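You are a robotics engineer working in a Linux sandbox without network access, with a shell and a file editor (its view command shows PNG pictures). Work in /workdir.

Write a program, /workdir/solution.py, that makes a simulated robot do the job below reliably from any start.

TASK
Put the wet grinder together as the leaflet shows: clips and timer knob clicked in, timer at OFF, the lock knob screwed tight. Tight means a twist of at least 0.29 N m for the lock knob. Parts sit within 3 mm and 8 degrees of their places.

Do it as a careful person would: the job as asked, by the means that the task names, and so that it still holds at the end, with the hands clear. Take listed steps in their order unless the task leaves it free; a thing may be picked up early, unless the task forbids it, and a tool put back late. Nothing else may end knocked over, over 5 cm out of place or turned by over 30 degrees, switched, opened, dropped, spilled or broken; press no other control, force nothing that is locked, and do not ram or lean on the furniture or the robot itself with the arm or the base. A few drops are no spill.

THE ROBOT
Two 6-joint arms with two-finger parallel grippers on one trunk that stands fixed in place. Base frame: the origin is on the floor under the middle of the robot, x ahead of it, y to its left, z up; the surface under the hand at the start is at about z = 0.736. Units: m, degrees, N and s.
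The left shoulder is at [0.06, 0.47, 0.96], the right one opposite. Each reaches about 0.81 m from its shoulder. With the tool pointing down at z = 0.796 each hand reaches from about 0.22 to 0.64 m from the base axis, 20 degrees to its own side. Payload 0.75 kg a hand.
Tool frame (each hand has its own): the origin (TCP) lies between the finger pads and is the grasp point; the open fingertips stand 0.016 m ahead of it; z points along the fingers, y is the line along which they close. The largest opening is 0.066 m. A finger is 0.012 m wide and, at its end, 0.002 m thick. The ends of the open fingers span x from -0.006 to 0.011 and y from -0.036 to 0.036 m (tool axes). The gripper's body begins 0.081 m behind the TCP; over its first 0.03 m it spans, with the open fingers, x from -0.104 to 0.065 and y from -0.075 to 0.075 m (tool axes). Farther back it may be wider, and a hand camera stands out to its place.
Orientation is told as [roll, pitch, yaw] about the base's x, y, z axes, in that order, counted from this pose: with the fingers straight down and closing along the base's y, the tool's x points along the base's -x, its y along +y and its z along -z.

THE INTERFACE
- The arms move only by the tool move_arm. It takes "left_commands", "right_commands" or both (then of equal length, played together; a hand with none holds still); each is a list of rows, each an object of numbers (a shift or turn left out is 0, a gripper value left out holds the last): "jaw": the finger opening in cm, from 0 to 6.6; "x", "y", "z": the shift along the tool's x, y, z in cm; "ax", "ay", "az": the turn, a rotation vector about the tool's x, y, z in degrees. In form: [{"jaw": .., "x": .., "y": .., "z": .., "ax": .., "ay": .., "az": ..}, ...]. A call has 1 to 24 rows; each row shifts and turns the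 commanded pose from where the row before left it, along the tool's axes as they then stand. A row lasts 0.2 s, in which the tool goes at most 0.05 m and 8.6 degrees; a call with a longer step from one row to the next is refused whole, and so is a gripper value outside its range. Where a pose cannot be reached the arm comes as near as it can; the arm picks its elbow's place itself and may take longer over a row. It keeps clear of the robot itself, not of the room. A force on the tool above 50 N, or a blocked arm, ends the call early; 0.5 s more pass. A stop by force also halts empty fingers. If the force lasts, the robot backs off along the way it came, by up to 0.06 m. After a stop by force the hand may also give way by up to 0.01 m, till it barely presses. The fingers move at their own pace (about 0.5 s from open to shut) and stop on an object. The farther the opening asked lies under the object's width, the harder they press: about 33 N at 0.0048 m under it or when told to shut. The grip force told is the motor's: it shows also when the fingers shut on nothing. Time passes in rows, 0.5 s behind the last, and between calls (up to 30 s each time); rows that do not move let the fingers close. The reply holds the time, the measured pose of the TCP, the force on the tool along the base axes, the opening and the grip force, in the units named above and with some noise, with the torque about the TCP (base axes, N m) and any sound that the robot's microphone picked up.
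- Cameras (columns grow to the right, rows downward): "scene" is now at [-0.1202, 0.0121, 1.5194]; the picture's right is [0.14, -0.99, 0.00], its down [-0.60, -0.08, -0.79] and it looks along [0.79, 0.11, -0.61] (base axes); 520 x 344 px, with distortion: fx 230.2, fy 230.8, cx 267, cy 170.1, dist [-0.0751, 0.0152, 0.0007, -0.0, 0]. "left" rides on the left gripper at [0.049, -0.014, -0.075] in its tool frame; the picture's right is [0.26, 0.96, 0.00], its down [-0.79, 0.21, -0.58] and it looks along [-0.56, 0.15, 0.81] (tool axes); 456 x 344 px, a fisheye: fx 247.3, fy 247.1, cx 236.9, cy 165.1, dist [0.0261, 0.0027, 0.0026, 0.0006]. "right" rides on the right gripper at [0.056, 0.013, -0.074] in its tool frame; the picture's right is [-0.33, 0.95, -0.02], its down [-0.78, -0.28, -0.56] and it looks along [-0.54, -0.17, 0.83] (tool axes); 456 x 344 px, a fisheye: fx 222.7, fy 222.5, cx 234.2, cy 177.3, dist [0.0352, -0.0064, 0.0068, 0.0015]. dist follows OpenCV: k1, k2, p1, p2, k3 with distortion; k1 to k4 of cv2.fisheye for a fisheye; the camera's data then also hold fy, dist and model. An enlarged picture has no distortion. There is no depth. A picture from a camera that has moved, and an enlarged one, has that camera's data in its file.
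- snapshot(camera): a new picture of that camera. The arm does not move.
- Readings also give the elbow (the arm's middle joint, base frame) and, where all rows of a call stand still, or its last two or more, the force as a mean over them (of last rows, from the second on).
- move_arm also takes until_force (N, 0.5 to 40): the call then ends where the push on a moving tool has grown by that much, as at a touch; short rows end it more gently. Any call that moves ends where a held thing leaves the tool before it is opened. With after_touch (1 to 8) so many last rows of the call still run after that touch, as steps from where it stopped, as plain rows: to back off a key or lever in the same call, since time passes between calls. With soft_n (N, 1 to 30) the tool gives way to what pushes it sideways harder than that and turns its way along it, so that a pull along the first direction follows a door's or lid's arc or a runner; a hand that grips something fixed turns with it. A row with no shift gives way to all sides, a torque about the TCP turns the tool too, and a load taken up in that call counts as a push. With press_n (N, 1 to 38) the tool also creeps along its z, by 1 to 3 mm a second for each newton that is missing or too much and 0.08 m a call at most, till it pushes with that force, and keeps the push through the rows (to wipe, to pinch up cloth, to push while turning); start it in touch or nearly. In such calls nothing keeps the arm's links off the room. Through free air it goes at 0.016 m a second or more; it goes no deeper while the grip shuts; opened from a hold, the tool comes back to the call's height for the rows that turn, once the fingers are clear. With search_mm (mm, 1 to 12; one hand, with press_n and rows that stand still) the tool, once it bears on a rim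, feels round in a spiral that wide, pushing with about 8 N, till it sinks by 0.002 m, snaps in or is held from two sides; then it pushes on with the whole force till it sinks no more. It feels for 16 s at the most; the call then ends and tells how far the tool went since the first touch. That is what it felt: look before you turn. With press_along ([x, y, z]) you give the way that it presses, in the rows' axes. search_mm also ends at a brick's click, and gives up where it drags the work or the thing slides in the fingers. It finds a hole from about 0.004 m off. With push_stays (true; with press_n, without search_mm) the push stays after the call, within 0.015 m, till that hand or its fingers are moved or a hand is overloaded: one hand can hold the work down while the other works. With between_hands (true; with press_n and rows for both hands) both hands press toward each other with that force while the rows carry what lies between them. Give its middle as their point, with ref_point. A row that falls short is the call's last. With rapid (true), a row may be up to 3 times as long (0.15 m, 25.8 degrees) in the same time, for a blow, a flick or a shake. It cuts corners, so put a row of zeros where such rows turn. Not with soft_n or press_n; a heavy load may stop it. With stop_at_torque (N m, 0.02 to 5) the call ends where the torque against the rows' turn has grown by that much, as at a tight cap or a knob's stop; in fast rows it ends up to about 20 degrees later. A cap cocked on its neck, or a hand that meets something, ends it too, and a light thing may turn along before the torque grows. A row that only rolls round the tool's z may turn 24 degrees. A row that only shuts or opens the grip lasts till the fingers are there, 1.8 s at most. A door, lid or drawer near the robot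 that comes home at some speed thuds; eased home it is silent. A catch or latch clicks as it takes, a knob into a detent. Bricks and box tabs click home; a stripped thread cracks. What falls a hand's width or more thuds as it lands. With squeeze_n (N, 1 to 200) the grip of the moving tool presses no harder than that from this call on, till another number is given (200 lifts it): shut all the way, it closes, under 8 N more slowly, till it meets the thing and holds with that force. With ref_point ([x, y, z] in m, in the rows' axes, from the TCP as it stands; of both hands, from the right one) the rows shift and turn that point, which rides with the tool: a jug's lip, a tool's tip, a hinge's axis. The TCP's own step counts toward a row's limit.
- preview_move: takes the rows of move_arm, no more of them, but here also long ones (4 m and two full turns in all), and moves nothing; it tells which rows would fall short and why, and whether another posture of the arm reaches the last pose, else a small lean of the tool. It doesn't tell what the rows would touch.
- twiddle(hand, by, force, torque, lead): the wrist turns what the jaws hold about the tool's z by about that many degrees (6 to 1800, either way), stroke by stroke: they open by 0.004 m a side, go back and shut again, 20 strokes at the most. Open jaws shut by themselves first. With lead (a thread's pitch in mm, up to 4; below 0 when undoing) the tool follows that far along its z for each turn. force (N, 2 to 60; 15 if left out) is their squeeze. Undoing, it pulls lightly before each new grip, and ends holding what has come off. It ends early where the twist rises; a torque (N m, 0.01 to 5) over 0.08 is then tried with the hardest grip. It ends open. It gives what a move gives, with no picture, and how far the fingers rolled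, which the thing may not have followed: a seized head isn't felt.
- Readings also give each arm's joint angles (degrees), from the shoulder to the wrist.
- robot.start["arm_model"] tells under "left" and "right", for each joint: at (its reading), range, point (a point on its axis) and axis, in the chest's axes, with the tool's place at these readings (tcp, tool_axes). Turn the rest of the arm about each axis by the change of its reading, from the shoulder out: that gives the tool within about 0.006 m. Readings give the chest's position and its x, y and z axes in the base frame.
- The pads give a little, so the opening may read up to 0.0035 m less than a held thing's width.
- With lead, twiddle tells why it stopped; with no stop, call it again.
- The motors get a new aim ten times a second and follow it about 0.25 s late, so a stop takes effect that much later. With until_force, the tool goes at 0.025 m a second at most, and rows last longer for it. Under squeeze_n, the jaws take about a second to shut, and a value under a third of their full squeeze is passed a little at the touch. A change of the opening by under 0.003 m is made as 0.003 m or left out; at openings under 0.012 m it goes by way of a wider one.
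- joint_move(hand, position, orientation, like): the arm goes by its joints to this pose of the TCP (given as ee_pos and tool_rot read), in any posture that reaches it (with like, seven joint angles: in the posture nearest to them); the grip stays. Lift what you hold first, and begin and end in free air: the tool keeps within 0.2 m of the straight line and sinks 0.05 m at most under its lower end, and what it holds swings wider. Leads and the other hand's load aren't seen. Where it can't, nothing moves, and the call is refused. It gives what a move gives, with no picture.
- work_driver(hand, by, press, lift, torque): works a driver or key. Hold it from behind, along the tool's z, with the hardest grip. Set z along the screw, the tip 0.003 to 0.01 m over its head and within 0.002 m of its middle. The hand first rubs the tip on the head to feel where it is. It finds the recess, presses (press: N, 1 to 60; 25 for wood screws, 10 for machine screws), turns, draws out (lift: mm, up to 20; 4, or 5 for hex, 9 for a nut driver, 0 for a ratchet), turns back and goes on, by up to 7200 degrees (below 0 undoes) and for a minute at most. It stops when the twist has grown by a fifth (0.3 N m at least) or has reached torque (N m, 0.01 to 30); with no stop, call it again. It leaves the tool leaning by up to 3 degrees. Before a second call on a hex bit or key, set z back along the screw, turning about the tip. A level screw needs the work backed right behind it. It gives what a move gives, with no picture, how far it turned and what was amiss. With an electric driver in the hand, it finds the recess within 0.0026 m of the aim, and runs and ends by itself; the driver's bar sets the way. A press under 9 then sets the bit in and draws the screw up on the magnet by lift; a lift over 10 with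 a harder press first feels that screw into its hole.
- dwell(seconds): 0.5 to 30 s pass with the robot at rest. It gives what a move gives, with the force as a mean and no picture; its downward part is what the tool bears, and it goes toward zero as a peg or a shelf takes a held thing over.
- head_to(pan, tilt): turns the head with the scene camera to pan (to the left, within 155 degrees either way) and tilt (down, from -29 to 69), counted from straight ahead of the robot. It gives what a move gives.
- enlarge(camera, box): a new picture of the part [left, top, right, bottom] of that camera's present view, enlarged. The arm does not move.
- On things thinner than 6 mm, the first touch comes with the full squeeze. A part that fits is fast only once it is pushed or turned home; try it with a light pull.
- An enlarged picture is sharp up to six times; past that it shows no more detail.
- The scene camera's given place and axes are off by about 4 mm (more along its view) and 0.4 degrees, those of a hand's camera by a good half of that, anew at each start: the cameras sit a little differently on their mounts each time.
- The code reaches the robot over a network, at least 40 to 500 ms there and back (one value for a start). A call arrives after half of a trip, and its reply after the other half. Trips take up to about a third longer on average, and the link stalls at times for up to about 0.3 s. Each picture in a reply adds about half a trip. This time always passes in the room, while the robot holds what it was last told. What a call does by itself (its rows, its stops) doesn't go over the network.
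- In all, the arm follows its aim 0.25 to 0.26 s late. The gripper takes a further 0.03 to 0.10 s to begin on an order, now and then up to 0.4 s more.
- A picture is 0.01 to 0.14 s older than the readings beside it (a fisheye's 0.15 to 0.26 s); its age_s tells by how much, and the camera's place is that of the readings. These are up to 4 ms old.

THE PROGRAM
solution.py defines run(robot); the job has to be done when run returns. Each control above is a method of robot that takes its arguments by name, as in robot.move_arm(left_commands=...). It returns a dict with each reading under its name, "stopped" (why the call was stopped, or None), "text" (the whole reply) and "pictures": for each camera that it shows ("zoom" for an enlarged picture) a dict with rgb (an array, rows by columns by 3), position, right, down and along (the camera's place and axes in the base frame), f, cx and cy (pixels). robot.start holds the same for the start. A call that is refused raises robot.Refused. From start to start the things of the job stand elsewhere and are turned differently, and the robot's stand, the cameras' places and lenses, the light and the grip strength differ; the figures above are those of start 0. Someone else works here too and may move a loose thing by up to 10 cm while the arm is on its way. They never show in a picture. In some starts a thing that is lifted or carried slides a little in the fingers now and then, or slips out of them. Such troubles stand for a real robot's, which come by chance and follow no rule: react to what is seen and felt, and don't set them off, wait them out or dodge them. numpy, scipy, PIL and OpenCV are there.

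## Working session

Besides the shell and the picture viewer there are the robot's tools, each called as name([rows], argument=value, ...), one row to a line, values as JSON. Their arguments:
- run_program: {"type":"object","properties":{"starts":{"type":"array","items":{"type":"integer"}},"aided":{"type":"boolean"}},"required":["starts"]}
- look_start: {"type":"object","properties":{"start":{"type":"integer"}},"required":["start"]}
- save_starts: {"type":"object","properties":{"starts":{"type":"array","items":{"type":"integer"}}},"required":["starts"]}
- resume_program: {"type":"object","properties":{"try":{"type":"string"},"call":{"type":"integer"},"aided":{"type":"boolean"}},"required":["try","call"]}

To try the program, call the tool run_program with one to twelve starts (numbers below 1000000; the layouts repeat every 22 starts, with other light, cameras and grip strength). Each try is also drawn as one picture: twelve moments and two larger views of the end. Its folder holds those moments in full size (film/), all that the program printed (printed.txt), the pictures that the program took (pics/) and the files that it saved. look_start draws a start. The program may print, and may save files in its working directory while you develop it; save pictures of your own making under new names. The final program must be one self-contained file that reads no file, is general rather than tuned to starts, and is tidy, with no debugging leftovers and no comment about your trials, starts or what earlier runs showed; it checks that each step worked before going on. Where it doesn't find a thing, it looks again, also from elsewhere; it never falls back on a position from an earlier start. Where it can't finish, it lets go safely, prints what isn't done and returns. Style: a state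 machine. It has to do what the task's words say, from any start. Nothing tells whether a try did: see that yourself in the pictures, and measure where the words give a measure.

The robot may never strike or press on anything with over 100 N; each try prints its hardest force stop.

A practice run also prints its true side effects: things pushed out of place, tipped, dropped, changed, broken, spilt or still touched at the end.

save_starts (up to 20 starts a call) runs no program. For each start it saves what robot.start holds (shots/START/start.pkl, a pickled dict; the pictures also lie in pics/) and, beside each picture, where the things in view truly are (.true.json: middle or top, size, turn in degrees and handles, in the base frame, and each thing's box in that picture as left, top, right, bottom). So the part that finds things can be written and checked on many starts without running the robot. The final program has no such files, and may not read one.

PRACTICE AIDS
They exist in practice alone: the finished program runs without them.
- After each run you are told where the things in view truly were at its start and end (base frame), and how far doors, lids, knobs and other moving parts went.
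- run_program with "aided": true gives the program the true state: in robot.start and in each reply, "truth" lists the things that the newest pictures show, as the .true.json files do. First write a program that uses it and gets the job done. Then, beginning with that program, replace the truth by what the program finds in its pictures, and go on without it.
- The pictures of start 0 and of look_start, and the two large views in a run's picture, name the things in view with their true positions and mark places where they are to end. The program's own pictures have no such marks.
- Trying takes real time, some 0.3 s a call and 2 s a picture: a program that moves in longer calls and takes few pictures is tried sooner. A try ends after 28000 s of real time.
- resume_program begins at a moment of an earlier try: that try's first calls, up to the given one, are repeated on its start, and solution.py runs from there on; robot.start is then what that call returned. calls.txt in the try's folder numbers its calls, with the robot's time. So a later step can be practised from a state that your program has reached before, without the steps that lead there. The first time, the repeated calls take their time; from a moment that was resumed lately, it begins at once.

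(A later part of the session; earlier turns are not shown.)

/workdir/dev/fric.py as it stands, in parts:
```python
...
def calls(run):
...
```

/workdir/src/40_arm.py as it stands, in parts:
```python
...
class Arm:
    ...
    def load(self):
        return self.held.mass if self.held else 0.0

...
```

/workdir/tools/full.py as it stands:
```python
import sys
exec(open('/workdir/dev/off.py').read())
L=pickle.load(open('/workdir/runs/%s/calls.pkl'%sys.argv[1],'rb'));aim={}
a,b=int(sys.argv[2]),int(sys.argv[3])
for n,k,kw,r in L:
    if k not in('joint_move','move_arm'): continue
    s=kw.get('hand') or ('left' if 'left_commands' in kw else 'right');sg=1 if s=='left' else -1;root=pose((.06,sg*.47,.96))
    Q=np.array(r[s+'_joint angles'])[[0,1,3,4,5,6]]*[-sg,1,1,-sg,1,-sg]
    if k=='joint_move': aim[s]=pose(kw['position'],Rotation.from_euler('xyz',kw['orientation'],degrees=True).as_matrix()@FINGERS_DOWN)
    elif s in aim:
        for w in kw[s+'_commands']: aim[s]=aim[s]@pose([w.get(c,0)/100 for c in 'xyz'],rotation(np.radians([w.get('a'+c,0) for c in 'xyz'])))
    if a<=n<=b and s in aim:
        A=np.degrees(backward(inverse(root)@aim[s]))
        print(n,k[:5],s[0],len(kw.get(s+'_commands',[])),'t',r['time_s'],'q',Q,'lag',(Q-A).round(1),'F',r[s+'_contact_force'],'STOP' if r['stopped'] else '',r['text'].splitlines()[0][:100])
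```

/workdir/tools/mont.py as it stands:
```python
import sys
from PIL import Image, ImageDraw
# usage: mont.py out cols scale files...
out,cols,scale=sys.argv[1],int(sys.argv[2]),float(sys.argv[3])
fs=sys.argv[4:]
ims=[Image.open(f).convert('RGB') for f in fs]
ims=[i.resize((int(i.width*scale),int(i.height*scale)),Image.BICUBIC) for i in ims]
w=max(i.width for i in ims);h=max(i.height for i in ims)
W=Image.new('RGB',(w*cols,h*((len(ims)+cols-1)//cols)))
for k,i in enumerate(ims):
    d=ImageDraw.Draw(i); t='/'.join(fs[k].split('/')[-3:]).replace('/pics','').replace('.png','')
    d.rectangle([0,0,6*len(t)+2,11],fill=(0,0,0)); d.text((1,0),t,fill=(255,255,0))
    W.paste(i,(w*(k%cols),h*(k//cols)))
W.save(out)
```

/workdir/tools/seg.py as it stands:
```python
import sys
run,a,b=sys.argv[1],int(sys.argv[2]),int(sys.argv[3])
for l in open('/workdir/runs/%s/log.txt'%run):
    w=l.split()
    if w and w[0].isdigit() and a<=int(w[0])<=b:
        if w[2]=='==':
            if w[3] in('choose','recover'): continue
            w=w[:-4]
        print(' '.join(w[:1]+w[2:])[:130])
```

```bash
cd /workdir && cat src/40_arm.py; cat src/20_models.py
```

```text
# ---------------------------------------------------------------- the arms

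class Trouble(Exception):
    """A step did not work."""


UPPER_ARM = np.array([0.05955, 0, 0.3])
FOREARM, WRIST = 0.3, 0.1997
LOWEST = np.array([-150, -100, 26, -165, 11, -170]) * DEG  # the wrist stays bent: straight, it may flip
HIGHEST = np.array([150, 68, 150, 165, 122, 170]) * DEG
STIFFNESS = np.array([2.6, 4.6, 4.6, 4.6, 4.6, 4.6]) / DEG  # N m per radian
GENTLE = np.array([1.2, 0.65, 1.0, 3.0, 2.0, 3.0]) * DEG  # the joints' steps per row under a heavy load
SLIGHT, LIGHT, HEAVY = 0.05, 0.2, 0.75  # kg
FAR_OUT = 58 * DEG  # beyond this angle the shoulder lifts little more than the arm itself
FINGERS_DOWN = np.diag([-1.0, 1.0, -1.0])


def tool_pose(p, heading, tilt):
    return pose(p, rot_z(heading) @ rot_y(np.pi - tilt))


def forward(q):
    """The tool's pose from the shoulder, and the twists that the joints give it."""
    waist = rot_z(q[0])
    elbow = waist @ rot_y(q[1]) @ UPPER_ARM
    forearm = waist @ rot_y(q[1] + q[2]) @ rot_z(q[3])
    wrist = elbow + FOREARM * forearm[:, 2]
    R = forearm @ rot_y(q[4]) @ rot_z(q[5])
    p = wrist + WRIST * R[:, 2]
    axes = np.array([UP, waist[:, 1], waist[:, 1], forearm[:, 2], forearm[:, 1], R[:, 2]])
    pivots = np.array([0 * p, 0 * p, elbow, wrist, wrist, wrist])
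    return pose(p, R), np.vstack([np.cross(axes, p - pivots).T, axes.T])


def backward(T):
    """Joint angles for any number of tool poses from the shoulder."""
    x, y, z = np.moveaxis(T[..., :3, 3] - WRIST * T[..., :3, 2], -1, 0)
    upper, kink = np.linalg.norm(UPPER_ARM), np.arctan2(UPPER_ARM[0], UPPER_ARM[2])
    bend = np.arccos(np.clip((x * x + y * y + z * z - upper ** 2 - FOREARM ** 2) / (2 * upper * FOREARM), -1, 1))
    q1, q3 = np.arctan2(y, x), bend + kink
    q2 = np.arctan2(np.hypot(x, y), z) - np.arctan2(FOREARM * np.sin(bend), upper + FOREARM * np.cos(bend)) - kink
    c1, s1, c3, s3 = (f(a)[..., None] for a in (q1, q2 + q3) for f in (np.cos, np.sin))
    out, side, up = c1 * T[..., 0, :] + s1 * T[..., 1, :], c1 * T[..., 1, :] - s1 * T[..., 0, :], T[..., 2, :]
    under, along = c3 * out - s3 * up, s3 * out + c3 * up
    q4, q6 = np.arctan2(side[..., 2], under[..., 2]), np.arctan2(along[..., 1], -along[..., 0])
    return np.stack([q1, q2, q3, q4, np.arccos(np.clip(along[..., 2], -1, 1)), q6], -1)


def leeway(q):
    """How far the nearest joint is from the end of its range."""
    return np.minimum(q - LOWEST, HIGHEST - q).min(-1)


def sag(q, way, load):
    """How far the soft joints come to rest from their aim after moving the given way."""
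    weight = 6.1 * np.sin(q[1] + 11.2 * DEG) + 3.7 * np.sin(q[1] + q[2]) + 0.2
    moment = -load * forward(q)[1][2]
    give = np.array([0, 0.175 * weight + 0.15, 0.33, 0, 0.03, 0]) + moment * [0, 2.33, 1.75, 3, 3, 3]
    friction = np.array([0.15, 0.085 * weight + 0.55 + 0.72 * moment[1], 0.43, 0.15, 0.22, 0.22])
    return (give - way * friction) * DEG


def eased(count):
    """Shares of a way for so many rows, slower at both ends."""
    pace = np.minimum(np.minimum(np.arange(count), np.arange(count)[::-1]) + 1, 2.5)
    return np.cumsum(pace) / pace.sum()


class Links(Frame):
    """The arm from shoulder to tool. Its unknowns are the joints' offsets and their give under load."""
    size = 9

    def __init__(self, parent):
        super().__init__(parent=parent)
        self.errors = np.zeros(self.size)
        self.read(np.zeros(6), 0.0)

    @staticmethod
    def bending(q, load):
        """What each unknown adds to the joint angles."""
        levers = -forward(q)[1][2]
        torque = 9.8 * load * levers + [0, 14, 11, 0, 3.5, 0] * levers - [0, 6, 4, 0, 0, 0]
        return np.c_[np.eye(6), np.diag(torque)[:, [1, 2, 4]]]

    def read(self, q, load):
        self.q, self.effect = q, self.bending(q, load)
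        self.nudge(0)

    def basis(self):
        return self.twists

    def nudge(self, change):
        self.errors = self.errors + change
        self.T, twists = forward(self.q + self.effect @ self.errors)
        self.twists = twists @ self.effect


class Ear:
    """Remembers whether the last sound of a push fit was that of going home."""

    def __init__(self):
        self.snapped = False

    def hear(self, reply):
        for sound in re.findall(r"\b(snap|pop)\b", reply["text"].partition("heard")[2]):
            self.snapped = sound == "snap"


class Arm:
    """One arm: where its hand truly is, and moves that allow for its soft joints."""

    def __init__(self, robot, side, belief, ear):
        self.robot, self.side, self.belief, self.ear = robot, side, belief, ear
        self.sign = 1 if side == "left" else -1
        self.root = pose((0.06, self.sign * 0.47, 0.96))
        self.shoulder, self.tool, self.hand, self.grip, self.camera = (Frame() for _ in range(5))
        self.links = Links(self.shoulder)
        mount = inverse(self.told_pose(robot.start)) @ camera_pose(robot.start["pictures"][side])
        belief.put(self.shoulder, None, self.root, spread(2.5, 0.2))
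        belief.loosen(self.links, np.array([1.0, 1.0, 1.0, 2.0, 2.0, 2.0, 0.1, 0.1, 0.4]) * DEG)
        belief.put(self.tool, self.links, np.eye(4), spread(1.5, (0.7, 0.7, 2.0)))
        belief.put(self.hand, self.tool, np.eye(4), spread(0.5, 0.12))
        belief.put(self.grip, self.hand, pose(FINGERTIP), spread(0, 0))
        belief.put(self.camera, self.hand, mount, spread(2.3, 0.23))
        self.fingers = [Body(FINGERS[s], parent=self.hand) for s in (-1, 1)]
        self.palm = Body(palm_shape(mount[:3, 3]), parent=self.hand)
        self.held = None
        self.spent = False  # whether the shoulder may be too weak to lift what is held
        self.aim = None  # the pose that the robot was last told, while that is known exactly
        self.bias = np.zeros((3, 6))  # what the joints sag beyond the rule, by their way: none, up, down
        self.take(robot.start)

    # readings

    def told_pose(self, reply):
        R = Rotation.from_euler("xyz", reply[self.side + "_tool_rot"], degrees=True).as_matrix()
        return pose(reply[self.side + "_ee_pos"], R @ FINGERS_DOWN)

    @property
    def load(self):
        return self.held.mass if self.held else 0.0

    @property
    def stretched(self):
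        """Below this angle of the elbow, it strains the arm when shoulder and elbow work against each other."""
        return (55 + 12 * self.load if self.load > LIGHT else 52) * DEG

    def take(self, reply):
        q = np.radians(reply[self.side + "_joint angles"])[[0, 1, 3, 4, 5, 6]]
        q[[0, 3, 5]] *= -self.sign
        T, twists = forward(q)
        scaled = twists / spread(1, 1)[:, None]
        miss = difference(self.told_pose(reply), self.root @ T) / spread(1, 1)
        self.q = q + np.linalg.solve(scaled.T @ scaled + np.eye(6) / DEG ** 2, scaled.T @ miss)
        keep = np.exp(-np.abs(self.q - self.links.q).max() / (15 * DEG))
        self.links.read(self.q, self.load)
        self.hand.T = nudged(np.eye(4), keep * difference(self.hand.T, np.eye(4)))
        self.belief.loosen(self.hand, spread(0.6, 0.15) * (1 + self.load) * np.sqrt(1 - keep ** 2), keep)
        self.reply, self.width = reply, reply[self.side + "_gripper_width"]
        self.force, self.torque = np.array(reply[self.side + "_contact_force"]), np.array(reply[self.side + "_moment"])
        for finger, s in zip(self.fingers, (-1, 1)):
            finger.T = pose((0, s * self.width / 2, 0))

    def joints(self, poses):
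        """The joint readings at which the hand truly has these poses."""
        T = inverse(self.shoulder.T) @ poses @ inverse(self.tool.T @ self.hand.T)
        q = backward(T)
        return q - (self.links.bending(q, self.load) if q.ndim == 1 else self.links.effect) @ self.links.errors

    def pose_at(self, q):
        return self.shoulder.T @ forward(q + self.links.effect @ self.links.errors)[0] @ self.tool.T @ self.hand.T

    def tip(self, T):
        """Where the fingertips are, or what they hold, when the hand has a pose."""
        return apply(T, self.held.seen_from(self.hand)[:3, 3] if self.held else FINGERTIP)

    def leaning(self, point, angle):
        """The turn about a point that leans a hand toward the shoulder."""
        return about(point, rotation(angle * unit(np.cross(point - self.root[:3, 3], UP))))

    def leaned(self, T, elbow=LOWEST[2], shoulder=np.inf):
        """The pose, leaned about its tip as far as the arm's length demands."""
        lean = self.leaning(self.tip(T), 0.3 * DEG)
        for _ in range(100):
            q = self.joints(T)
            if q[2] > elbow and (q[1] < min(shoulder, HIGHEST[1]) or q[2] > self.stretched):
                break
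            T = lean @ T
        return T

    def above(self, T, height):
        """The pose raised, and leaned so far that the shoulder goes up with a stretched elbow; if spent, no higher than it is."""
        shoulder = self.joints(T)[1] - 0.5 * height if height > MM else np.inf
        if self.held and self.spent:
            return self.spared(self.leaned(shifted(T, height * UP), 28 * DEG, max(shoulder, self.q[1])), 5 * height)
        return self.leaned(shifted(T, height * UP), 28 * DEG, shoulder)

    def spared(self, T, more=0.0):
        """The pose, leaned outward a little about a weighty load so that the shoulder need not lift it."""
        lean = self.leaning(self.tip(T), -0.1 * DEG)
        for _ in range(int(10 + 30 * self.load + 10 * more / DEG) * (self.load > LIGHT)):
            q = self.joints(T)
            if q[1] > self.q[1] or q[2] < 28 * DEG:
                break
            T = lean @ T
        return T

    def swayed(self, T, shift):
        """The pose with its tip shifted by the wrist alone."""
        wrist = apply(T, -WRIST * UP)
        lever = self.tip(T) - wrist
        return about(wrist, rotation(np.cross(lever, shift) / (lever @ lever))) @ T

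    # commands

    def jump(self, q):
        """Goes to a posture by a move that tells the robot its aim anew."""
        aim = self.root @ forward(q)[0]
        angles = Rotation.from_matrix(aim[:3, :3] @ FINGERS_DOWN).as_euler("xyz", degrees=True)
        self.aim, like = None, np.degrees(np.insert(q * [-self.sign, 1, 1, -self.sign, 1, -self.sign], 2, 0))
        self.take(self.robot.joint_move(hand=self.side, position=aim[:3, 3].tolist(), orientation=angles.tolist(),
                                        like=like.tolist()))
        self.check_stop()
        self.aim = aim

    def check_stop(self):
        if self.reply["stopped"] or "out of reach" in self.reply["text"]:
            raise Trouble(f"the {self.side} arm was stopped: {self.reply['stopped'] or 'out of reach'}")

    def rows_to(self, aim, least):
        twist = difference(aim, self.aim)
        count = int(max(np.linalg.norm(twist[:3]) / 0.049, np.linalg.norm(twist[3:]) / (8.5 * DEG), least)) + 1
        rows = []
        for _ in range(count):
            step = self.aim[:3, :3].T @ twist.reshape(2, 3).T / count
            rows.append(dict(zip(("x", "y", "z", "ax", "ay", "az"), np.r_[step[:, 0] * 100, step[:, 1] / DEG].tolist())))
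            self.aim = nudged(self.aim, twist / count)
        return rows

    def send(self, rows, **how):
        aim, self.aim = self.aim, None
        for k in range(0, len(rows), 24):
            self.take(self.robot.move_arm(**{self.side + "_commands": rows[k:k + 24]}, **how))
            self.ear.hear(self.reply)
            self.check_stop()
        self.aim = aim

    def aim_for(self, q, way, force=0.0):
        torque = np.broadcast_to(force, 3) @ forward(q)[1][:3]
        return q - sag(q, way, self.load) - self.bias[way, range(6)] + (torque + 0.16 * way * np.abs(torque)) / STIFFNESS

    def follow(self, postures, force=0.0, jaw=None, jaw_row=0, free=True, gentle=False, **how):
        """Goes through joint postures, one for each row, pushing with a force on top of carrying the load.

        Where the way was free, the miss at its end corrects later moves.
        """
        rows, last, way = [], self.q, np.zeros(6, int)
        if self.aim is None:
            self.jump(self.aim_for(last, way))
        for q, push in zip(postures, np.broadcast_to(force, (len(postures), 3))):
            slight = max(0.08, 0.1 * np.abs(q - last)[1:3].max() / DEG)
            moving = np.abs(q - last) > np.array([0.03, slight, slight, 0.15, 0.1, 0.2]) * DEG
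            least = np.abs((q - last) / GENTLE).max() * (gentle or self.load > (SLIGHT if q[1] > FAR_OUT else HEAVY))
            way, last = np.where(moving, np.sign(q - last).astype(int), way), np.where(moving, q, last)
            if moving[1] != moving[2] and q[2] < self.stretched - 5 * DEG:
                way[1:3] = way[1 + moving[2]]
            rows += self.rows_to(self.root @ forward(self.aim_for(q, way, push))[0], least)
        if jaw is not None:
            rows[jaw_row]["jaw"] = float(np.clip(jaw * 100, 0, 6.6))
        self.send(rows, **how)
        if free:
            miss = self.q - postures[-1]
            self.bias += 0.25 * np.clip(miss, -0.6 * DEG, 0.6 * DEG) * np.where(np.array([0, 1, -1])[:, None] == way, 1, 0.4)
            if abs(miss[1]) > 0.7 * DEG:  # after a stall, the robot may drop its aim without saying so
                self.aim = None
            if self.load < LIGHT and np.linalg.norm(forward(self.q)[1][:3] @ miss) > 35 * MM:
                self.aim = None
                raise Trouble(f"the {self.side} hand has not got to its goal")

    def line(self, goal, step):
        """Postures along the straight way of the hand to a pose."""
        twist = difference(goal, self.hand.world)
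        count = int(max(np.linalg.norm(twist[:3]) / step, np.linalg.norm(twist[3:]) / (6 * DEG)) + 1.9)
        return np.array([self.joints(nudged(self.hand.world, share * twist)) for share in eased(count)])

    def slide(self, goal, step=12 * MM, **how):
        self.trace(self.line(goal, step), **how)

    def trace(self, postures, **how):
        if leeway(postures).min() < -3 * DEG or np.abs(np.diff(np.vstack([self.q, postures]), axis=0)).max() > 1.5:
            raise Trouble(f"the {self.side} arm does not reach that far")
        self.follow(postures, **how)

    def push(self, postures, force, **how):
        """Moves in touch with something; a stop by force or torque only ends the move."""
        try:
            self.trace(postures, force=force, free=False, **how)
        except Trouble as trouble:
            note(str(trouble)[:80])
            if self.aim is not None:
                raise

    def relax(self):
        self.push(np.array([self.q] * 2), 0)

    def set_jaw(self, width, **how):
        """Moves the fingers alone; what became of that shows in their opening."""
        with contextlib.suppress(Trouble):
            self.send([{"jaw": float(np.clip(width * 100, 0, 6.6))}], **how)

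    def cloud(self, width):
        """Points on the hand at an opening, and the room that each needs."""
        points = np.vstack([FINGERS[s].cloud(5 * MM) + [0, s * width / 2, 0] for s in (-1, 1)]
                           + [self.palm.shape.cloud(11 * MM)])
        return points, MM + 0.1 * (FINGERTIP[2] - points[:, 2])


# ---------------------------------------------------------------- the gripper

FINGERTIP = np.array([2.3, 0, 17.1]) * MM
WIDEST = 66 * MM

FINGERS = {s: Shape(loft((17.1, -2.6, 7.2, s * 0.2, s * 1.4), (-35, -21.2, 17.3, s * 5.5, s * 24.7)),
                    loft((-35, -21.2, 17.3, s * 5.5, s * 24.7), (-62, -31, 20, s * 6.5, s * 24.7),
                         (-78, -31, 20, s * 6.5, s * 24.7), drawn=False),
                    Round(6.2, 24.7, 22, at=(12.9, 0, -62.7), axes=rot_x(-s * np.pi / 2), drawn=False))
           for s in (-1, 1)}


def palm_shape(camera):
    """The gripper behind its fingers, with the hand camera that stands out to the given place."""
    x, y, z = camera / MM
    bracket = loft((-92, -106, -100, -24, 24), (-108, -114, -56, -24, 24), (-140, -114, -30, -24, 24), drawn=False)
    return Shape(bracket, *[box(*sides, drawn=False) for sides in (
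        (-40, 24, -76, 76, -108, -81), (-60, 30, -30, 30, -160, -108), (-40, 40, -45, 45, -240, -160),
        (24, x + 12, y - 12, y + 12, z - 24, z + 8))])


DECK = Shape(box(-300, 185, -620, 620, 400, 845, drawn=False))


# ---------------------------------------------------------------- the grinder

BASE_TOP, SHAFT_TIP, BOARD = 81.8, 215.7, 10.0
SHAFT = np.outer(np.arange(SHAFT_TIP - 3, BASE_TOP, -8), UP) * MM
STUB = (-120.2, -63.4, BASE_TOP)
DRUM_FLOOR = 13.0
TOPS = {"base": BASE_TOP, "drum": DRUM_FLOOR, "cover": 9.0}  # the levels on parts at which other things can lie
ACROSS = rot_y(np.pi / 2)
ALLOWANCES = {"stone": pose((MM, 0, 0)),  # its axle has to pass the cradle's hub
              "clip": pose((-0.5 * MM, 0, 0)) @ about(0.012 * UP, rot_y(-3 * DEG))}  # it is to lean on its stone and not away


def base_shape():
    return Shape(cushion(-155.3, 112.3, 117.5, 41, [(57.5, 0), (78, 0), (79.9, 0.5), (81.3, 1.9), (BASE_TOP, 3.8)]),
                 cushion(-157.7, 114.7, 120, 43.5, [(0, 0), (55, 0)], drawn=False),
                 Round(BASE_TOP, 200, 5.6), Round(200, 202.6, 5.6, 3.5), Round(202.6, SHAFT_TIP - 1.2, 3.5),
                 Round(SHAFT_TIP - 1.2, SHAFT_TIP, 3.5, 2.5),
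                 Round(0, 0.5, 7.3, at=STUB), Round(0.5, 8.3, 2.7, at=STUB), Round(8.3, 9.3, 2.7, 1.7, at=STUB))


def drum_shape():
    return Shape(Round(0, DRUM_FLOOR, 93.7, bore=6.8), Round(DRUM_FLOOR, 86, 93.7, bore=90.9), 
                 Round(86, 88, 95.7, bore=90.9), Round(DRUM_FLOOR, 47.5, 11.9, bore=6.8))


def cradle_shape():
    solids = [box(-14.5, 14.5, -14.5, 14.5, 38, 43.5), Round(43.5, 63, 12.6, bore=6.2)]
    for s in (-1, 1):
        y = s * 45.2
        solids += [box(-76, 76, s * 30.2, s * 35.2, 0, 6.9), box(-11.6, 11.6, s * 35.2, s * 55.8, 0, 6.9),
                   loft((6.9, -5.8, 5.8, y - 3.9, y + 3.9), (30.6, -5.8, 5.8, y - 3.9, y + 3.9),
                        (32.3, -5.1, 5.1, y - 3.1, y + 3.1))]
        for x0, x1, top in ((s * 70.3, s * 76, 37.8), (s * 14.5, s * 20.2, 43.5)):
            prong = [(5.4, 6.9), (5.4, top - 4), (6.6, top), (13.5, top), (18.9, 6.9)]
            solids += [box(x0, x1, -30.2, 30.2, 0, 6.9), box(x0, x1, -5.4, 5.4, 6.9, 12.8)]
            solids += [Block([(x, t * y, z) for x in (x0, x1) for y, z in prong]) for t in (-1, 1)]
    return Shape(*solids)


def stone_shape():
    return Shape(Round(-19.8, 19.8, 27.9, axes=ACROSS), Round(-22.1, -19.8, 25.6, 27.9, axes=ACROSS),
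                 Round(19.8, 22.1, 27.9, 25.6, axes=ACROSS), Round(-30, 30, 4.8, axes=ACROSS))


def clip_shape():
    return Shape(box(-4.8, 4.8, -12.5, 12.5, 12, 22.5),
                 loft((0, -2.4, 2.4, -4.1, 4.1), (1.5, -2.4, 2.4, -5, 5), (12, -2.4, 2.4, -5, 5)))


def wiper_shape():
    return Shape(box(-8.1, -4.1, -10, 10, 0, 42.1), box(4.1, 8.1, -10, 10, 0, 42.1),
                 box(-4.1, 4.1, -10, -6.1, 0, 42.1), box(-4.1, 4.1, 6.1, 10, 0, 42.1),
                 box(8.1, 42, -1.7, 1.7, 0, 33.9), box(8.1, 24, -7.5, 7.5, 0, 2.5))


def lock_shape():
    return Shape(Round(0, 14.7, 10.7), Round(14.7, 26.2, 19.6), Round(26.2, 28, 19.6, 13.8))


def cover_shape():
    return Shape(Round(0, 6.5, 89, bore=86, drawn=False), Round(6.5, 9, 96.2, bore=23.4), Round(9, 25, 26.5, bore=23.4))


def timer_shape():
    return Shape(Round(0, 10.4, 16.8), box(-15.4, 15.4, -5.3, 5.3, 10.4, 24.2), box(2.7, 13.5, -1.3, 1.3, 24.2, 24.4))


def ring_shape(radius, height):
    return Shape(Round(0, height, radius, bore=6.5))


class Hold:
    """The pose of a hand on a part: the fingers close on a point and lean about the line along which they close."""

    def __init__(self, point, width, lean, across=0, depth=5.5, cost=0.0):
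        R = rot_z(across * DEG) @ rot_y(np.pi - lean * DEG)
        beyond = max(3.0, depth - 4 * abs(np.sin(lean * DEG))) * MM
        self.point, self.width = np.array(point) * MM, width * MM
        self.T = pose(self.point + R @ (beyond * UP - FINGERTIP), R)
        self.cost = cost + (lean / 40) ** 2


def holds(point, width, lean, step=5, **how):
    return [Hold(point, width, a, **how) for a in np.arange(-lean, lean + 1, step)]


def clip_holds():
    """Holds on the ends of a clip's head; the slanting ones stay clear of what the clip may lie on."""
    slanting = [(a, np.cos(a * DEG), np.sin(a * DEG)) for a in (*range(8, 33, 4), *range(50, 131, 10))]
    return holds((0, 0, 19.5), 24.9, 16, 4, depth=4.5) + [
        Hold((s * (min(3.6 - 4.9 * abs(cos), 2.6) - 3 * sin), 0, 17.2 + 3.8 * cos), 24.9, s * a, depth=3,
             cost=20 * (a > 32))
        for a, cos, sin in slanting for s in (-1, 1)]


def wiper_holds():
    """Holds on the sides of a wiper's socket and, less firm, on its front and back above the blade."""
    return [h for across in (0, 180) for h in holds((0, 0, 34), 20, 50, across=across, depth=9)] + [
        Hold((0, -s * a / 12, 39), 16.2, a, 90 * s, depth=3, cost=2) for a in range(-50, 51, 10) for s in (-1, 1)]


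CLIP_PRESSES = [Hold((np.clip(a, -3, 3), 0, 27.6), 0, a, depth=3, cost=(a / 4) ** 2) for a in range(-8, 9, 2)]
KNOB_PRESSES = [Hold((0, 0, 31), 0, a, across, depth=3) for a in range(-40, 41, 10) for across in range(0, 360, 30)]


def turns(count, about_axis=rot_z):
    return [pose(R=about_axis(2 * np.pi * k / count)) for k in range(count)]


def place(x, y, z, yaw=0):
    return pose(np.array([x, y, z]) * MM, rot_z(yaw * DEG))


class Kind:
    """What is known of a kind of part before it is seen.

    alike: turns that leave it unchanged; rests: its other ways of lying; on, seats: where it belongs;
    entry: the height (mm) over its seat at which it first meets what takes it;
    slack: the height (mm) from which it slides home by itself;
    proud: how high (mm) it may stand before it is pressed or screwed home; mass: in kg;
    tint: the share of it that surely shows in its colour, which is small where it mirrors its surroundings;
    berth: the room (mm) that the gripper's body needs around it while it handles the part.
    """

    def __init__(self, name, shape, colour, alike, grips=(), on=None, seats=(), entry=0.0, rests=(), slack=0.0, proud=0.0,
                 mass=0.02, tint=0.4, berth=5.0):
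        self.name, self.shape, self.colour, self.alike = name, shape, colour, np.array(alike)
        self.holds, self.on, self.seats, self.entry, self.mass = list(grips), on, seats, entry * MM, mass
        self.rests, self.slack, self.proud, self.tint = [np.eye(3)] + list(rests), slack * MM, proud, tint
        self.berth = berth * MM

    def period(self, rest):
        """The turn about the vertical, in degrees, after which it lies as before."""
        return next(a for a in (10, 180, 360) if np.isclose(rest @ self.alike[:, :3, :3], rot_z(a * DEG) @ rest).all((1, 2)).any())


def ring(name, colour, radius, height, level, grip, rests=(), **more):
    return Kind(name, ring_shape(radius, height), colour, turns(36) + [about(height / 2 * MM * UP, rot_x(np.pi)) @ T for T in turns(36)],
                holds((0, 0, grip), 2 * radius, 60 if not rests else 90), "base", [place(0, 0, level)],
                SHAFT_TIP - level, rests, **more)


def catalogue():
    """The kinds of parts in the order of the leaflet."""
    sideways = [rot_x(np.pi / 2), rot_x(-np.pi / 2)]
    return [
        Kind("base", base_shape(), "white", turns(1), 
             [h for a in range(0, 360, 15) for h in holds((0, 0, BASE_TOP + 18), 11.2, 70, across=a, depth=14)], mass=2.5),
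        ring("coupling", "dark", 25.6, 11.5, BASE_TOP, 8.0),
        Kind("drum", drum_shape(), "grey", turns(36), holds((0, 0, 41), 23.8, 40, 2.5, depth=10), "base",
             [place(0, 0, 93.3)], SHAFT_TIP - 93.3, mass=1.4),
        ring("collar", "blue", 11.5, 9.5, 141, 7.5),
        Kind("cradle", cradle_shape(), "white", turns(2),
             [h for a in range(0, 180, 10) for h in holds((0, 0, 55), 25.2, 50, across=a, depth=7)], "base",
             [place(0, 0, 114.1, 90)], SHAFT_TIP - 150.5, mass=0.1),
        Kind("stone", stone_shape(), "grey", [a @ b for a in turns(2) for b in turns(90, rot_x)],
             holds((0, 0, 0), 55.8, 27, 3, depth=7), "cradle", [place(44.2, 0, 20), place(-44.2, 0, 20, 180)], 29,
             slack=10, mass=0.42),
        Kind("clip", clip_shape(), "yellow", turns(2), clip_holds(), "cradle",
             [place(73, 0, 26.4), place(-73, 0, 26.4, 180)], 12, [ACROSS, rot_x(np.pi)], proud=4.5),
        Kind("wiper", wiper_shape(), "green", turns(1), wiper_holds(), "cradle",
             [place(0, 45.2, 6.9, 90), place(0, -45.2, 6.9, -90)], 26, sideways + [rot_y(-np.pi / 2)], 10),
        ring("sleeve", "grey", 10.5, 19.2, 177.3, 12, [ACROSS], tint=0.18),
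        ring("washer", "yellow", 16.2, 8.6, 196.5, 7.2),
        Kind("lock knob", lock_shape(), "dark", turns(36), holds((0, 0, 20), 39.2, 45, depth=7), "base",
             [place(0, 0, 205.1)], SHAFT_TIP - 205.1, proud=9),
        Kind("cover", cover_shape(), "white", turns(36), holds((0, 0, 18.5), 54.3, 50, depth=7), "base",
             [place(0, 0, 175)], 48, mass=0.1, tint=0.3),
        Kind("timer knob", timer_shape(), "red", turns(1),
             [h for a in (0, 180) for h in holds((0, 0, 19), 10.6, 60, across=a)]
             + [h for a in (90, 270) for h in holds((0, 0, 19), 31, 60, across=a, cost=0.5)], "base",
             [place(STUB[0], STUB[1], BASE_TOP + 2.4)], 7, proud=4.5, berth=12),
    ]
```

```bash
cd /workdir && grep -n TROUBLE runs/082_start155/log.txt | cut -c1-200
```

```text
80:89 181s TROUBLE the left arm was stopped: stopped in row 18 (left hand): the force on the tool passed its limit at 50 N (the readings are from after the stop); the commanded pose is now the measure
289:277 559s TROUBLE the left hand has not got to its goal
313:308 608s TROUBLE the left hand has not got to its goal
357:361 702s TROUBLE the right hand has not got to its goal
484:494 949s TROUBLE the fingers did not get hold of the wiper
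492:505 975s TROUBLE the fingers did not get hold of the wiper
500:517 1004s TROUBLE the fingers did not get hold of the wiper
```

```bash
cd /workdir && python tools/seg.py 082_start155 84 96 | cut -c1-220; echo; python tools/seg.py 082_start155 262 315 | cut -c1-200
```

```text
85 == align drum
86 look 2 base:0.89/158
87 look 1 drum:0.82/200
87 held [165.1]
88 look 2 drum:0.87/393 base:0.94/155
88 align [0.3, -2.7, -3.5, 2.0, 2.0, 0.1] [-1.1, 0.1, 1.1, -0.1, -0.4, 0.2]
89 TROUBLE the left arm was stopped: stopped in row 18 (left hand): the force on the tool passed its limit at 50 N (the readings a
90 look 2 base:0.91/145
90 == align drum
91 look 2 base:0.91/145
92 look 1 drum:0.81/201
92 held [171.3]
93 look 2 drum:0.83/417 base:0.90/144
93 align [14.8, -19.6, -38.1, -2.4, -1.8, 0.1] [-1.5, 0.3, 1.6, -0.1, -0.6, 0.3]
96 look 1 drum:0.82/200
96 held [170.2]

262 press 21 [1.2, -1.5, -3.2] [3.2, 0.8, 20.1] [0.437, 0.078, -0.0] 0.111
263 press 27 [0.8, -1.6, -3.5] [12.6, 10.0, 25.5] [-0.031, -0.09, -0.0] -0.092
264 press 32 [-0.3, -1.8, -3.8] [0.6, -4.0, 22.6] [-1.1, -0.2, -0.0] -0.298
265 press 37 [-0.6, -1.8, -4.1] [-4.4, -5.6, 27.0] [-1.3, -0.2, -0.0] -0.295
266 press 42 [-0.6, -1.7, -4.2] [17.7, 18.9, 40.5] [-1.4, -0.2, -0.0] -0.283
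267 the right arm was stopped: stopped in row 2 (right hand): the force on the tool
267 press 46 [-0.5, -1.8, -3.1] [-7.7, -7.9, -2.2] [-1.3, -0.3, -0.0] -0.362
271 look 6 crad:0.82/174 clip:0.78/53
271 clicked False True [-1.3, -0.6, 0.7, 0.3, -0.2, 0.3]
276 look 12 base:0.74/108 crad:0.70/590 clip:0.67/32 clip:0.27/21
276 == click clip
276 == steady_cradle clip
277 TROUBLE the left hand has not got to its goal
282 look 5 base:0.85/177 crad:0.58/286
282 == click clip
282 == steady_cradle clip
284 look 11 base:0.61/110 crad:0.76/667 clip:0.72/30 clip:0.38/20
288 == click clip
290 look 7 crad:0.75/194 clip:0.71/61
293 press 14 [0.4, -0.5, -4.1] [9.1, 7.8, 18.2] [1.1, 0.5, -0.0] 0.548
294 press 21 [-0.1, -0.7, -4.6] [9.1, 6.9, 20.7] [0.588, 0.252, -0.0] 0.283
295 press 27 [-0.6, -0.7, -5.1] [10.1, 8.7, 24.4] [0.108, 0.257, -0.0] 0.263
296 press 32 [-0.9, -0.8, -5.5] [16.8, 17.4, 32.5] [-0.146, 0.203, -0.0] 0.195
297 press 37 [-1.4, -0.7, -6.0] [20.9, 22.0, 36.6] [-0.644, 0.283, -0.0] 0.249
298 the right arm was stopped: stopped in row 2 (right hand): the force on the tool
298 press 42 [-1.5, -0.8, -4.9] [-7.1, -9.2, -2.5] [-0.802, 0.198, -0.0] 0.155
302 look 7 crad:0.82/162 clip:0.81/55
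302 clicked False True [-0.9, -0.4, 1.3, 0.7, 0.0, 0.5]
307 look 12 base:0.66/110 crad:0.70/579 clip:0.70/32 clip:0.30/21
307 == click clip
307 == steady_cradle clip
307 == turn_cradle clip
307 stroke left -175.3 -130.0 34.9
308 TROUBLE the left hand has not got to its goal
313 look 5 base:0.86/177 crad:0.56/288 ston:0.37/118
313 == click clip
313 == steady_cradle clip
313 == turn_cradle clip
313 stroke left -175.3 -130.0 34.9
315 look 6 base:0.49/65 crad:0.70/590 clip:0.83/32
```

```bash
cd /workdir && python tools/seg.py 082_start155 484 530 | cut -c1-200
```

```text
486 look 11 base:0.78/232 crad:0.63/466 clip:0.74/93 wipe:0.37/36
486 clicked True True [-0.1, 0.3, -0.5, -0.5, -0.6, 2.5]
486 == tick_off clip
486 plan wiper right 3.4 19.9 False 0.0
486 == pick wiper
491 look 1 wipe:0.89/218
494 at grip [1.8, -0.6, 5.3]
494 TROUBLE the fingers did not get hold of the wiper
499 look 7 base:0.84/177 crad:0.62/236 ston:0.26/113 ston:0.39/118
499 plan wiper right 4.6 14.9 False 0.0
499 == pick wiper
502 look 2 wipe:0.82/240
505 at grip [3.3, 0.7, 7.4]
505 TROUBLE the fingers did not get hold of the wiper
510 look 7 base:0.84/152 crad:0.57/233 ston:0.23/113
510 plan wiper right 5.4 19.7 False 0.0
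510 == pick wiper
513 look 1 wipe:0.86/235
517 at grip [4.7, 0.6, 8.9]
517 TROUBLE the fingers did not get hold of the wiper
522 look 7 base:0.84/152 crad:0.58/233 ston:0.24/113 ston:0.37/118
522 plan wiper right 5.9 30.4 False 0.0
522 == pick wiper
525 look 1 wipe:0.85/269
529 at grip [-1.3, -0.3, 0.6]
530 width 15.7 16.3
```

```bash
cd /workdir && python tools/full.py 082_start155 271 279 | cut -c1-260; echo; python tools/full.py 082_start155 488 495 | cut -c1-260; ls runs/082_start155 | head -30 | tr '\n' ' '
```

```text
272 move_ r 17 t 553.1 q [  9.9 -31.3 114.7  -1.1  95.6   4.1] lag [ 0.1  0.9 -0.2  0.1  0.1  0.3] F [10.5, 2.8, 5.4]  time_s: 553.1
273 joint r 0 t 554.0 q [  9.8 -31.4 115.2  -1.1  95.5   4. ] lag [-0.1  0.2 -0.1  0.1  0.4  0.1] F [3.1, 1.8, 7.7]  time_s: 554.0
274 move_ l 2 t 555.1 q [-40.   32.   70.  -24.5  64.  -29.8] lag [ 0.  -0.7 -1.  -0.9 -0.  -0.1] F [0.5, -0.1, -6.7]  time_s: 555.1
275 move_ l 5 t 556.7 q [-39.8  26.8  64.6 -24.5  68.5 -32.6] lag [ 0.2 -1.4  0.1 -1.3 -1.1  0.2] F [-0.6, -0.2, -7.7]  time_s: 556.7
277 move_ l 5 t 559.2 q [-39.9  28.8  65.8 -22.6  69.2 -32.5] lag [ 0.3 -3.3 -1.2 -1.1 -0.8 -0. ] F [1.8, -0.2, 4.1]  time_s: 559.2
278 move_ l 1 t 560.6 q [-40.   29.1  65.8 -22.6  69.5 -32.6] lag [ 0.2 -3.  -1.2 -1.1 -0.5 -0.1] F [-0.9, 1.9, 1.8]  time_s: 560.6
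279 joint l 0 t 561.5 q [-40.   29.1  65.8 -22.6  69.6 -32.7] lag [-0.   1.5  0.2  0.   0.1 -0. ] F [-2.0, 0.8, -1.9]  time_s: 561.5

488 joint l 0 t 937.2 q [ -9.  -30.2 114.5  -0.2  98.4 -11.4] lag [-0.   0.1  0.1 -0.1 -0.3  0.1] F [5.1, -2.4, 5.2]  time_s: 937.2
489 move_ r 24 t 942.9 q [  6.5  65.1  29.1  12.7  64.9 -49.9] lag [ 0.1  0.4 -0.  -0.2  0.2  0.3] F [8.0, 0.0, 5.0]  time_s: 942.9
490 move_ r 1 t 943.7 q [  6.5  65.2  29.1  12.7  64.8 -49.9] lag [ 0.1  0.5 -0.  -0.2  0.1  0.3] F [6.6, 0.7, 4.8]  time_s: 943.7
492 move_ r 4 t 945.5 q [  6.8  67.6  31.1  13.1  60.9 -50.4] lag [-0.   0.4  0.3 -0.3  0.3  0.3] F [-1.9, 0.0, 4.6]  time_s: 945.5
493 move_ r 8 t 947.9 q [  6.6  67.8  31.3  13.1  60.3 -50.8] lag [ 0.   0.5  0.5 -0.2 -0.2 -0.3] F [8.8, 2.7, 3.9]  time_s: 947.9
494 move_ r 4 t 949.4 q [  6.6  67.7  30.1  13.   61.1 -50.5] lag [-0.   3.1  0.1 -0.3  0.2 -0.2] F [34.3, 3.4, -5.0]  time_s: 949.4
495 move_ r 1 t 950.5 q [  6.6  67.6  29.1  13.   61.7 -50.3] lag [-0.   3.  -0.9 -0.3  0.8 -0. ] F [29.8, 3.1, -2.6]  time_s: 950.5
calls.pkl calls.txt ck_000_survey_coupling.pkl ck_011_calibrate_coupling.pkl ck_029_pull_base_coupling.pkl ck_048_choose_coupling.pkl ck_048_pick_coupling.pkl ck_048_pull_base_coupling.pkl ck_055_carry_coupling.pkl ck_057_align_coupling.pkl ck_061_insert_coupling.pkl ck_064_release_coupling.pkl ck_068_choose_coupling.pkl ck_068_choose_drum.pkl ck_068_pick_drum.pkl ck_068_tick_off_coupling.pkl ck_078_carry_drum.pkl ck_085_align_drum.pkl ck_089_recover_drum.pkl ck_090_align_drum.pkl ck_098_insert_drum.pkl ck_103_release_drum.pkl ck_106_choose_drum.pkl ck_106_look_round_collar.pkl ck_106_tick_off_drum.pkl ck_111_choose_collar.pkl ck_111_pick_collar.pkl ck_118_carry_collar.pkl ck_119_align_collar.pkl ck_123_insert_collar.pkl 
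```

```bash
cd /workdir && cat tools/full.py | head -40; python - <<'E'
import pickle
c=pickle.load(open('runs/082_start155/calls.pkl','rb'))
print(type(c), len(c))
x=c[493]
print(type(x), [type(a) for a in x])
for i in (492,493):
    print(str(c[i])[:1800]); print()
s=pickle.load(open('shots/0/start.pkl','rb'))
print([ (j['at'],j['range']) for j in s['arm_model']['right']['joints']] if 'joints' in s['arm_model']['right'] else s['arm_model']['right'].keys())
E
```

```text
import sys
exec(open('/workdir/dev/off.py').read())
L=pickle.load(open('/workdir/runs/%s/calls.pkl'%sys.argv[1],'rb'));aim={}
a,b=int(sys.argv[2]),int(sys.argv[3])
for n,k,kw,r in L:
    if k not in('joint_move','move_arm'): continue
    s=kw.get('hand') or ('left' if 'left_commands' in kw else 'right');sg=1 if s=='left' else -1;root=pose((.06,sg*.47,.96))
    Q=np.array(r[s+'_joint angles'])[[0,1,3,4,5,6]]*[-sg,1,1,-sg,1,-sg]
    if k=='joint_move': aim[s]=pose(kw['position'],Rotation.from_euler('xyz',kw['orientation'],degrees=True).as_matrix()@FINGERS_DOWN)
    elif s in aim:
        for w in kw[s+'_commands']: aim[s]=aim[s]@pose([w.get(c,0)/100 for c in 'xyz'],rotation(np.radians([w.get('a'+c,0) for c in 'xyz'])))
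    if a<=n<=b and s in aim:
        A=np.degrees(backward(inverse(root)@aim[s]))
        print(n,k[:5],s[0],len(kw.get(s+'_commands',[])),'t',r['time_s'],'q',Q,'lag',(Q-A).round(1),'F',r[s+'_contact_force'],'STOP' if r['stopped'] else '',r['text'].splitlines()[0][:100])
<class 'list'> 766
<class 'tuple'> [<class 'int'>, <class 'str'>, <class 'dict'>, <class 'dict'>]
(493, 'move_arm', {'right_commands': [{'x': -0.7478558032753913, 'y': -0.6833054664542961, 'z': -1.5354361868297306, 'ax': 1.0352489692002722, 'ay': -0.8238097346111234, 'az': 0.0056315433175540015}, {'x': -1.0809460659437968, 'y': -0.7405181822465486, 'z': -1.4406791979891682, 'ax': 1.4777760619944347, 'ay': -1.52035441277991, 'az': -0.2928233207433337}, {'x': 0.0, 'y': 0.0, 'z': 0.0, 'ax': 1.80373814755501e-15, 'ay': 1.8343990794386782e-16, 'az': 4.214309662664448e-15}, {'x': 0.0, 'y': 0.0, 'z': 0.0, 'ax': 1.80373814755501e-15, 'ay': 1.8343990794386782e-16, 'az': 4.214309662664448e-15}, {'x': 0.0, 'y': 0.0, 'z': 0.0, 'ax': 1.80373814755501e-15, 'ay': 1.8343990794386782e-16, 'az': 4.214309662664448e-15}, {'x': 0.009182638647798282, 'y': 0.001753450611340604, 'z': 0.02071740746445615, 'ax': 0.002049612110199732, 'ay': 0.001477771447373868, 'az': 0.004329148914304814}, {'x': 2.145804071360908, 'y': 1.2576274565675405, 'z': 2.830212360367692, 'ax': -2.2886957292009877, 'ay': 2.3934603886454417, 'az': 0.689155653457567}, {'x': 0.0, 'y': 0.0, 'z': 0.0, 'ax': 5.243758938792058e-16, 'ay': -1.1066741594829921e-15, 'az': -2.5126791813708734e-16}]}, {'stopped': None, 'text': "time_s: 947.9\nleft_ee_pos: [0.2471, 0.44, 1.0791]\nleft_tool_rot: [0.4, 2.8, 2.5]\nleft_contact_force: [1.6, 0.7, 2.1]\nleft_moment: [-0.08, -0.3, 0.0]\nleft_gripper_width: 0.0399\nleft_grip_force: 0.0\nleft_joint angles: [8.9, -30.2, 0.0, 114.5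, 0.2, 98.5, 11.4]\nleft_elbow: [-0.038, 0.485, 1.249]\nright_ee_pos: [0.7187, -0.3538, 0.7882]\nright_tool_rot: [-7.5, -22.9, 54.5]\nright_contact_force: [8.8, 2.7, 3.9]\nright_moment: [0.04, 0.38, 0.06]\nright_gripper_width: 0.035\nright_grip_force: 0.0\nright_joint angles: [6.6, 67.8, 0.0, 31.3, 13.1, 60.3, -50.8]\nright_elbow: [0.358, -0.435, 1.0181]\nright join

(494, 'move_arm', {'right_commands': [{'x': -0.8996332295939484, 'y': -0.4300143970489724, 'z': -1.2937691748618676, 'ax': 0.9223667877418944, 'ay': -0.9579783737220817, 'az': -0.5050603133198793}, {'x': -1.058079044778029, 'y': -0.553332799168389, 'z': -1.51736919195846, 'ax': 1.0311127785760235, 'ay': -1.1585872912494315, 'az': -0.09521944018018941}, {'x': -0.04759462222221001, 'y': -0.010785128330323133, 'z': -0.06730489042472247, 'ax': 0.002802747912120029, 'ay': -0.03445939678246515, 'az': 0.06503174743250623}, {'x': 0.0, 'y': 0.0, 'z': 0.0, 'ax': -1.4085872610424964e-15, 'ay': 1.8493182952647707e-15, 'az': 1.1028795283874576e-15}]}, {'stopped': None, 'text': "time_s: 949.4\nleft_ee_pos: [0.2471, 0.44, 1.0791]\nleft_tool_rot: [0.4, 2.8, 2.5]\nleft_contact_force: [0.5, 0.4, 1.6]\nleft_moment: [-0.11, -0.32, -0.04]\nleft_gripper_width: 0.0399\nleft_grip_force: 0.1\nleft_joint angles: [8.9, -30.2, 0.0, 114.5, 0.2, 98.5, 11.4]\nleft_elbow: [-0.038, 0.485, 1.249]\nright_ee_pos: [0.7208, -0.3539, 0.7968]\nright_tool_rot: [-7.9, -23.2, 54.5]\nright_contact_force: [34.3, 3.4, -5.0]\nright_moment: [0.04, 0.36, 0.1]\nright_gripper_width: 0.035\nright_grip_force: 0.0\nright_joint angles: [6.6, 67.7, 0.0, 30.1, 13.0, 61.1, -50.5]\nright_elbow: [0.358, -0.4358, 1.0189]\nright joints allow a turn about the tool's z of: [220.0, -120.0]\nchest position: [0.0001, -0.0002, 0.9601]\nchest axes: [[1.0, 0.0, 0.0], [0.0, 1.0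, 0.0], [0.0, 0.0, 1.0]]\nhead pan, tilt: [-0.1, 47.0]\nstops so far: 5, the hardest at 50 N", 'time_s': 949.4, 'left_ee_pos': [0.2471, 0.44, 1.0791], 'left_tool_rot': [0.4, 2.8, 2.5], 'left_contact_force': [0.5, 0.4, 1.6], 'left_moment': [-0.11, -0.32, -0.04], 'left_gripper_width': 0.0399, 'left_grip_force': 0.1, 'left_joint angles': [8.9, -30.2, 0.0, 114.5, 0.2, 98

dict_keys(['at', 'range', 'point', 'axis', 'slides', 'tcp', 'tool_axes'])
```

```bash
cd /workdir && python tools/mont.py /tmp/m.png 3 1.0 runs/082_start155/v491.jpg runs/082_start155/v513.jpg runs/082_start155/v525.jpg; python tools/full.py 082_start155 514 530 | cut -c1-200
```

```text
514 move_ r 8 t 998.7 q [  6.8  66.1  27.8  11.9  66.  -48.3] lag [-0.1  0.8 -0.5 -0.3  0.8  0.1] F [-6.1, -0.9, 4.3]  time_s: 998.7
515 move_ r 4 t 1000.2 q [  6.8  68.1  30.3  12.7  61.5 -49.7] lag [ 0.1  0.8 -0.4 -0.3  0.8  0.2] F [-1.6, -0.4, 4.5]  time_s: 1000.2
516 move_ r 8 t 1002.5 q [  6.8  68.   30.9  12.7  61.  -49.8] lag [ 0.1  0.7  0.1 -0.3  0.5  0.2] F [-10.4, -0.1, 3.8]  time_s: 1002.5
517 move_ r 4 t 1004.1 q [  6.8  67.8  29.2  12.7  61.2 -49.7] lag [ 0.1  3.2 -0.8 -0.3  0.7  0.1] F [35.3, 3.9, -5.0]  time_s: 1004.1
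518 move_ r 1 t 1005.1 q [  6.8  67.7  29.4  12.7  61.3 -49.7] lag [ 0.1  3.1 -0.6 -0.3  0.8  0.1] F [-10.4, -0.8, -4.6]  time_s: 1005.1
519 move_ r 24 t 1010.6 q [  9.4 -31.6 115.   -0.8  95.2   3.1] lag [-0.8  1.2 -0.4  0.4 -0.  -1.1] F [10.0, 2.5, 5.9]  time_s: 1010.6
520 move_ r 1 t 1011.5 q [  9.4 -31.8 115.2  -0.8  95.2   3.3] lag [-0.8  1.  -0.2  0.4 -0.  -0.9] F [9.5, 1.8, 6.2]  time_s: 1011.5
521 joint r 0 t 1012.4 q [ 10.1 -31.8 115.4  -1.3  95.2   3.8] lag [ 0.  -0.1  0.1 -0.1 -0.1 -0.3] F [3.4, -0.4, 6.7]  time_s: 1012.4
523 move_ r 24 t 1022.8 q [ 19.1  67.1  26.9 -30.6  68.6  64.5] lag [ 0.1  1.3 -0.6  0.3  1.  -0.7] F [-29.4, -9.0, 2.3]  time_s: 1022.8
524 move_ r 1 t 1023.7 q [ 19.1  67.2  26.8 -30.6  68.6  64.5] lag [ 0.1  1.4 -0.7  0.3  1.  -0.7] F [-28.9, -9.2, 3.0]  time_s: 1023.7
526 joint r 0 t 1024.9 q [ 19.1  67.3  26.9 -30.2  68.5  64.5] lag [-0.   2.1  0.3  0.2 -0.  -0.2] F [1.4, 0.0, -2.7]  time_s: 1024.9
527 move_ r 4 t 1026.5 q [ 19.   68.3  31.5 -32.2  62.8  67.1] lag [ 0.2  1.3 -0.7 -0.1  0.4 -0.7] F [27.9, 11.6, 4.1]  time_s: 1026.5
528 move_ r 8 t 1028.9 q [ 18.8  67.6  32.3 -31.3  62.8  67.3] lag [ 0.1  0.7 -0.1  0.5  0.4 -0.6] F [5.4, 2.0, 4.0]  time_s: 1028.9
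529 move_ r 8 t 1031.2 q [ 18.8  67.1  33.3 -32.   62.4  67.9] lag [-0.   0.2  1.   0.1 -0.   0.3] F [-5.9, -3.1, 4.0]  time_s: 1031.2
530 move_ r 1 t 1032.3 q [ 18.8  67.1  33.3 -32.2  62.2  67.9] lag [-0.   0.2  1.  -0.1 -0.2  0.3] F [13.3, 5.1, 4.3]  time_s: 1032.3
```

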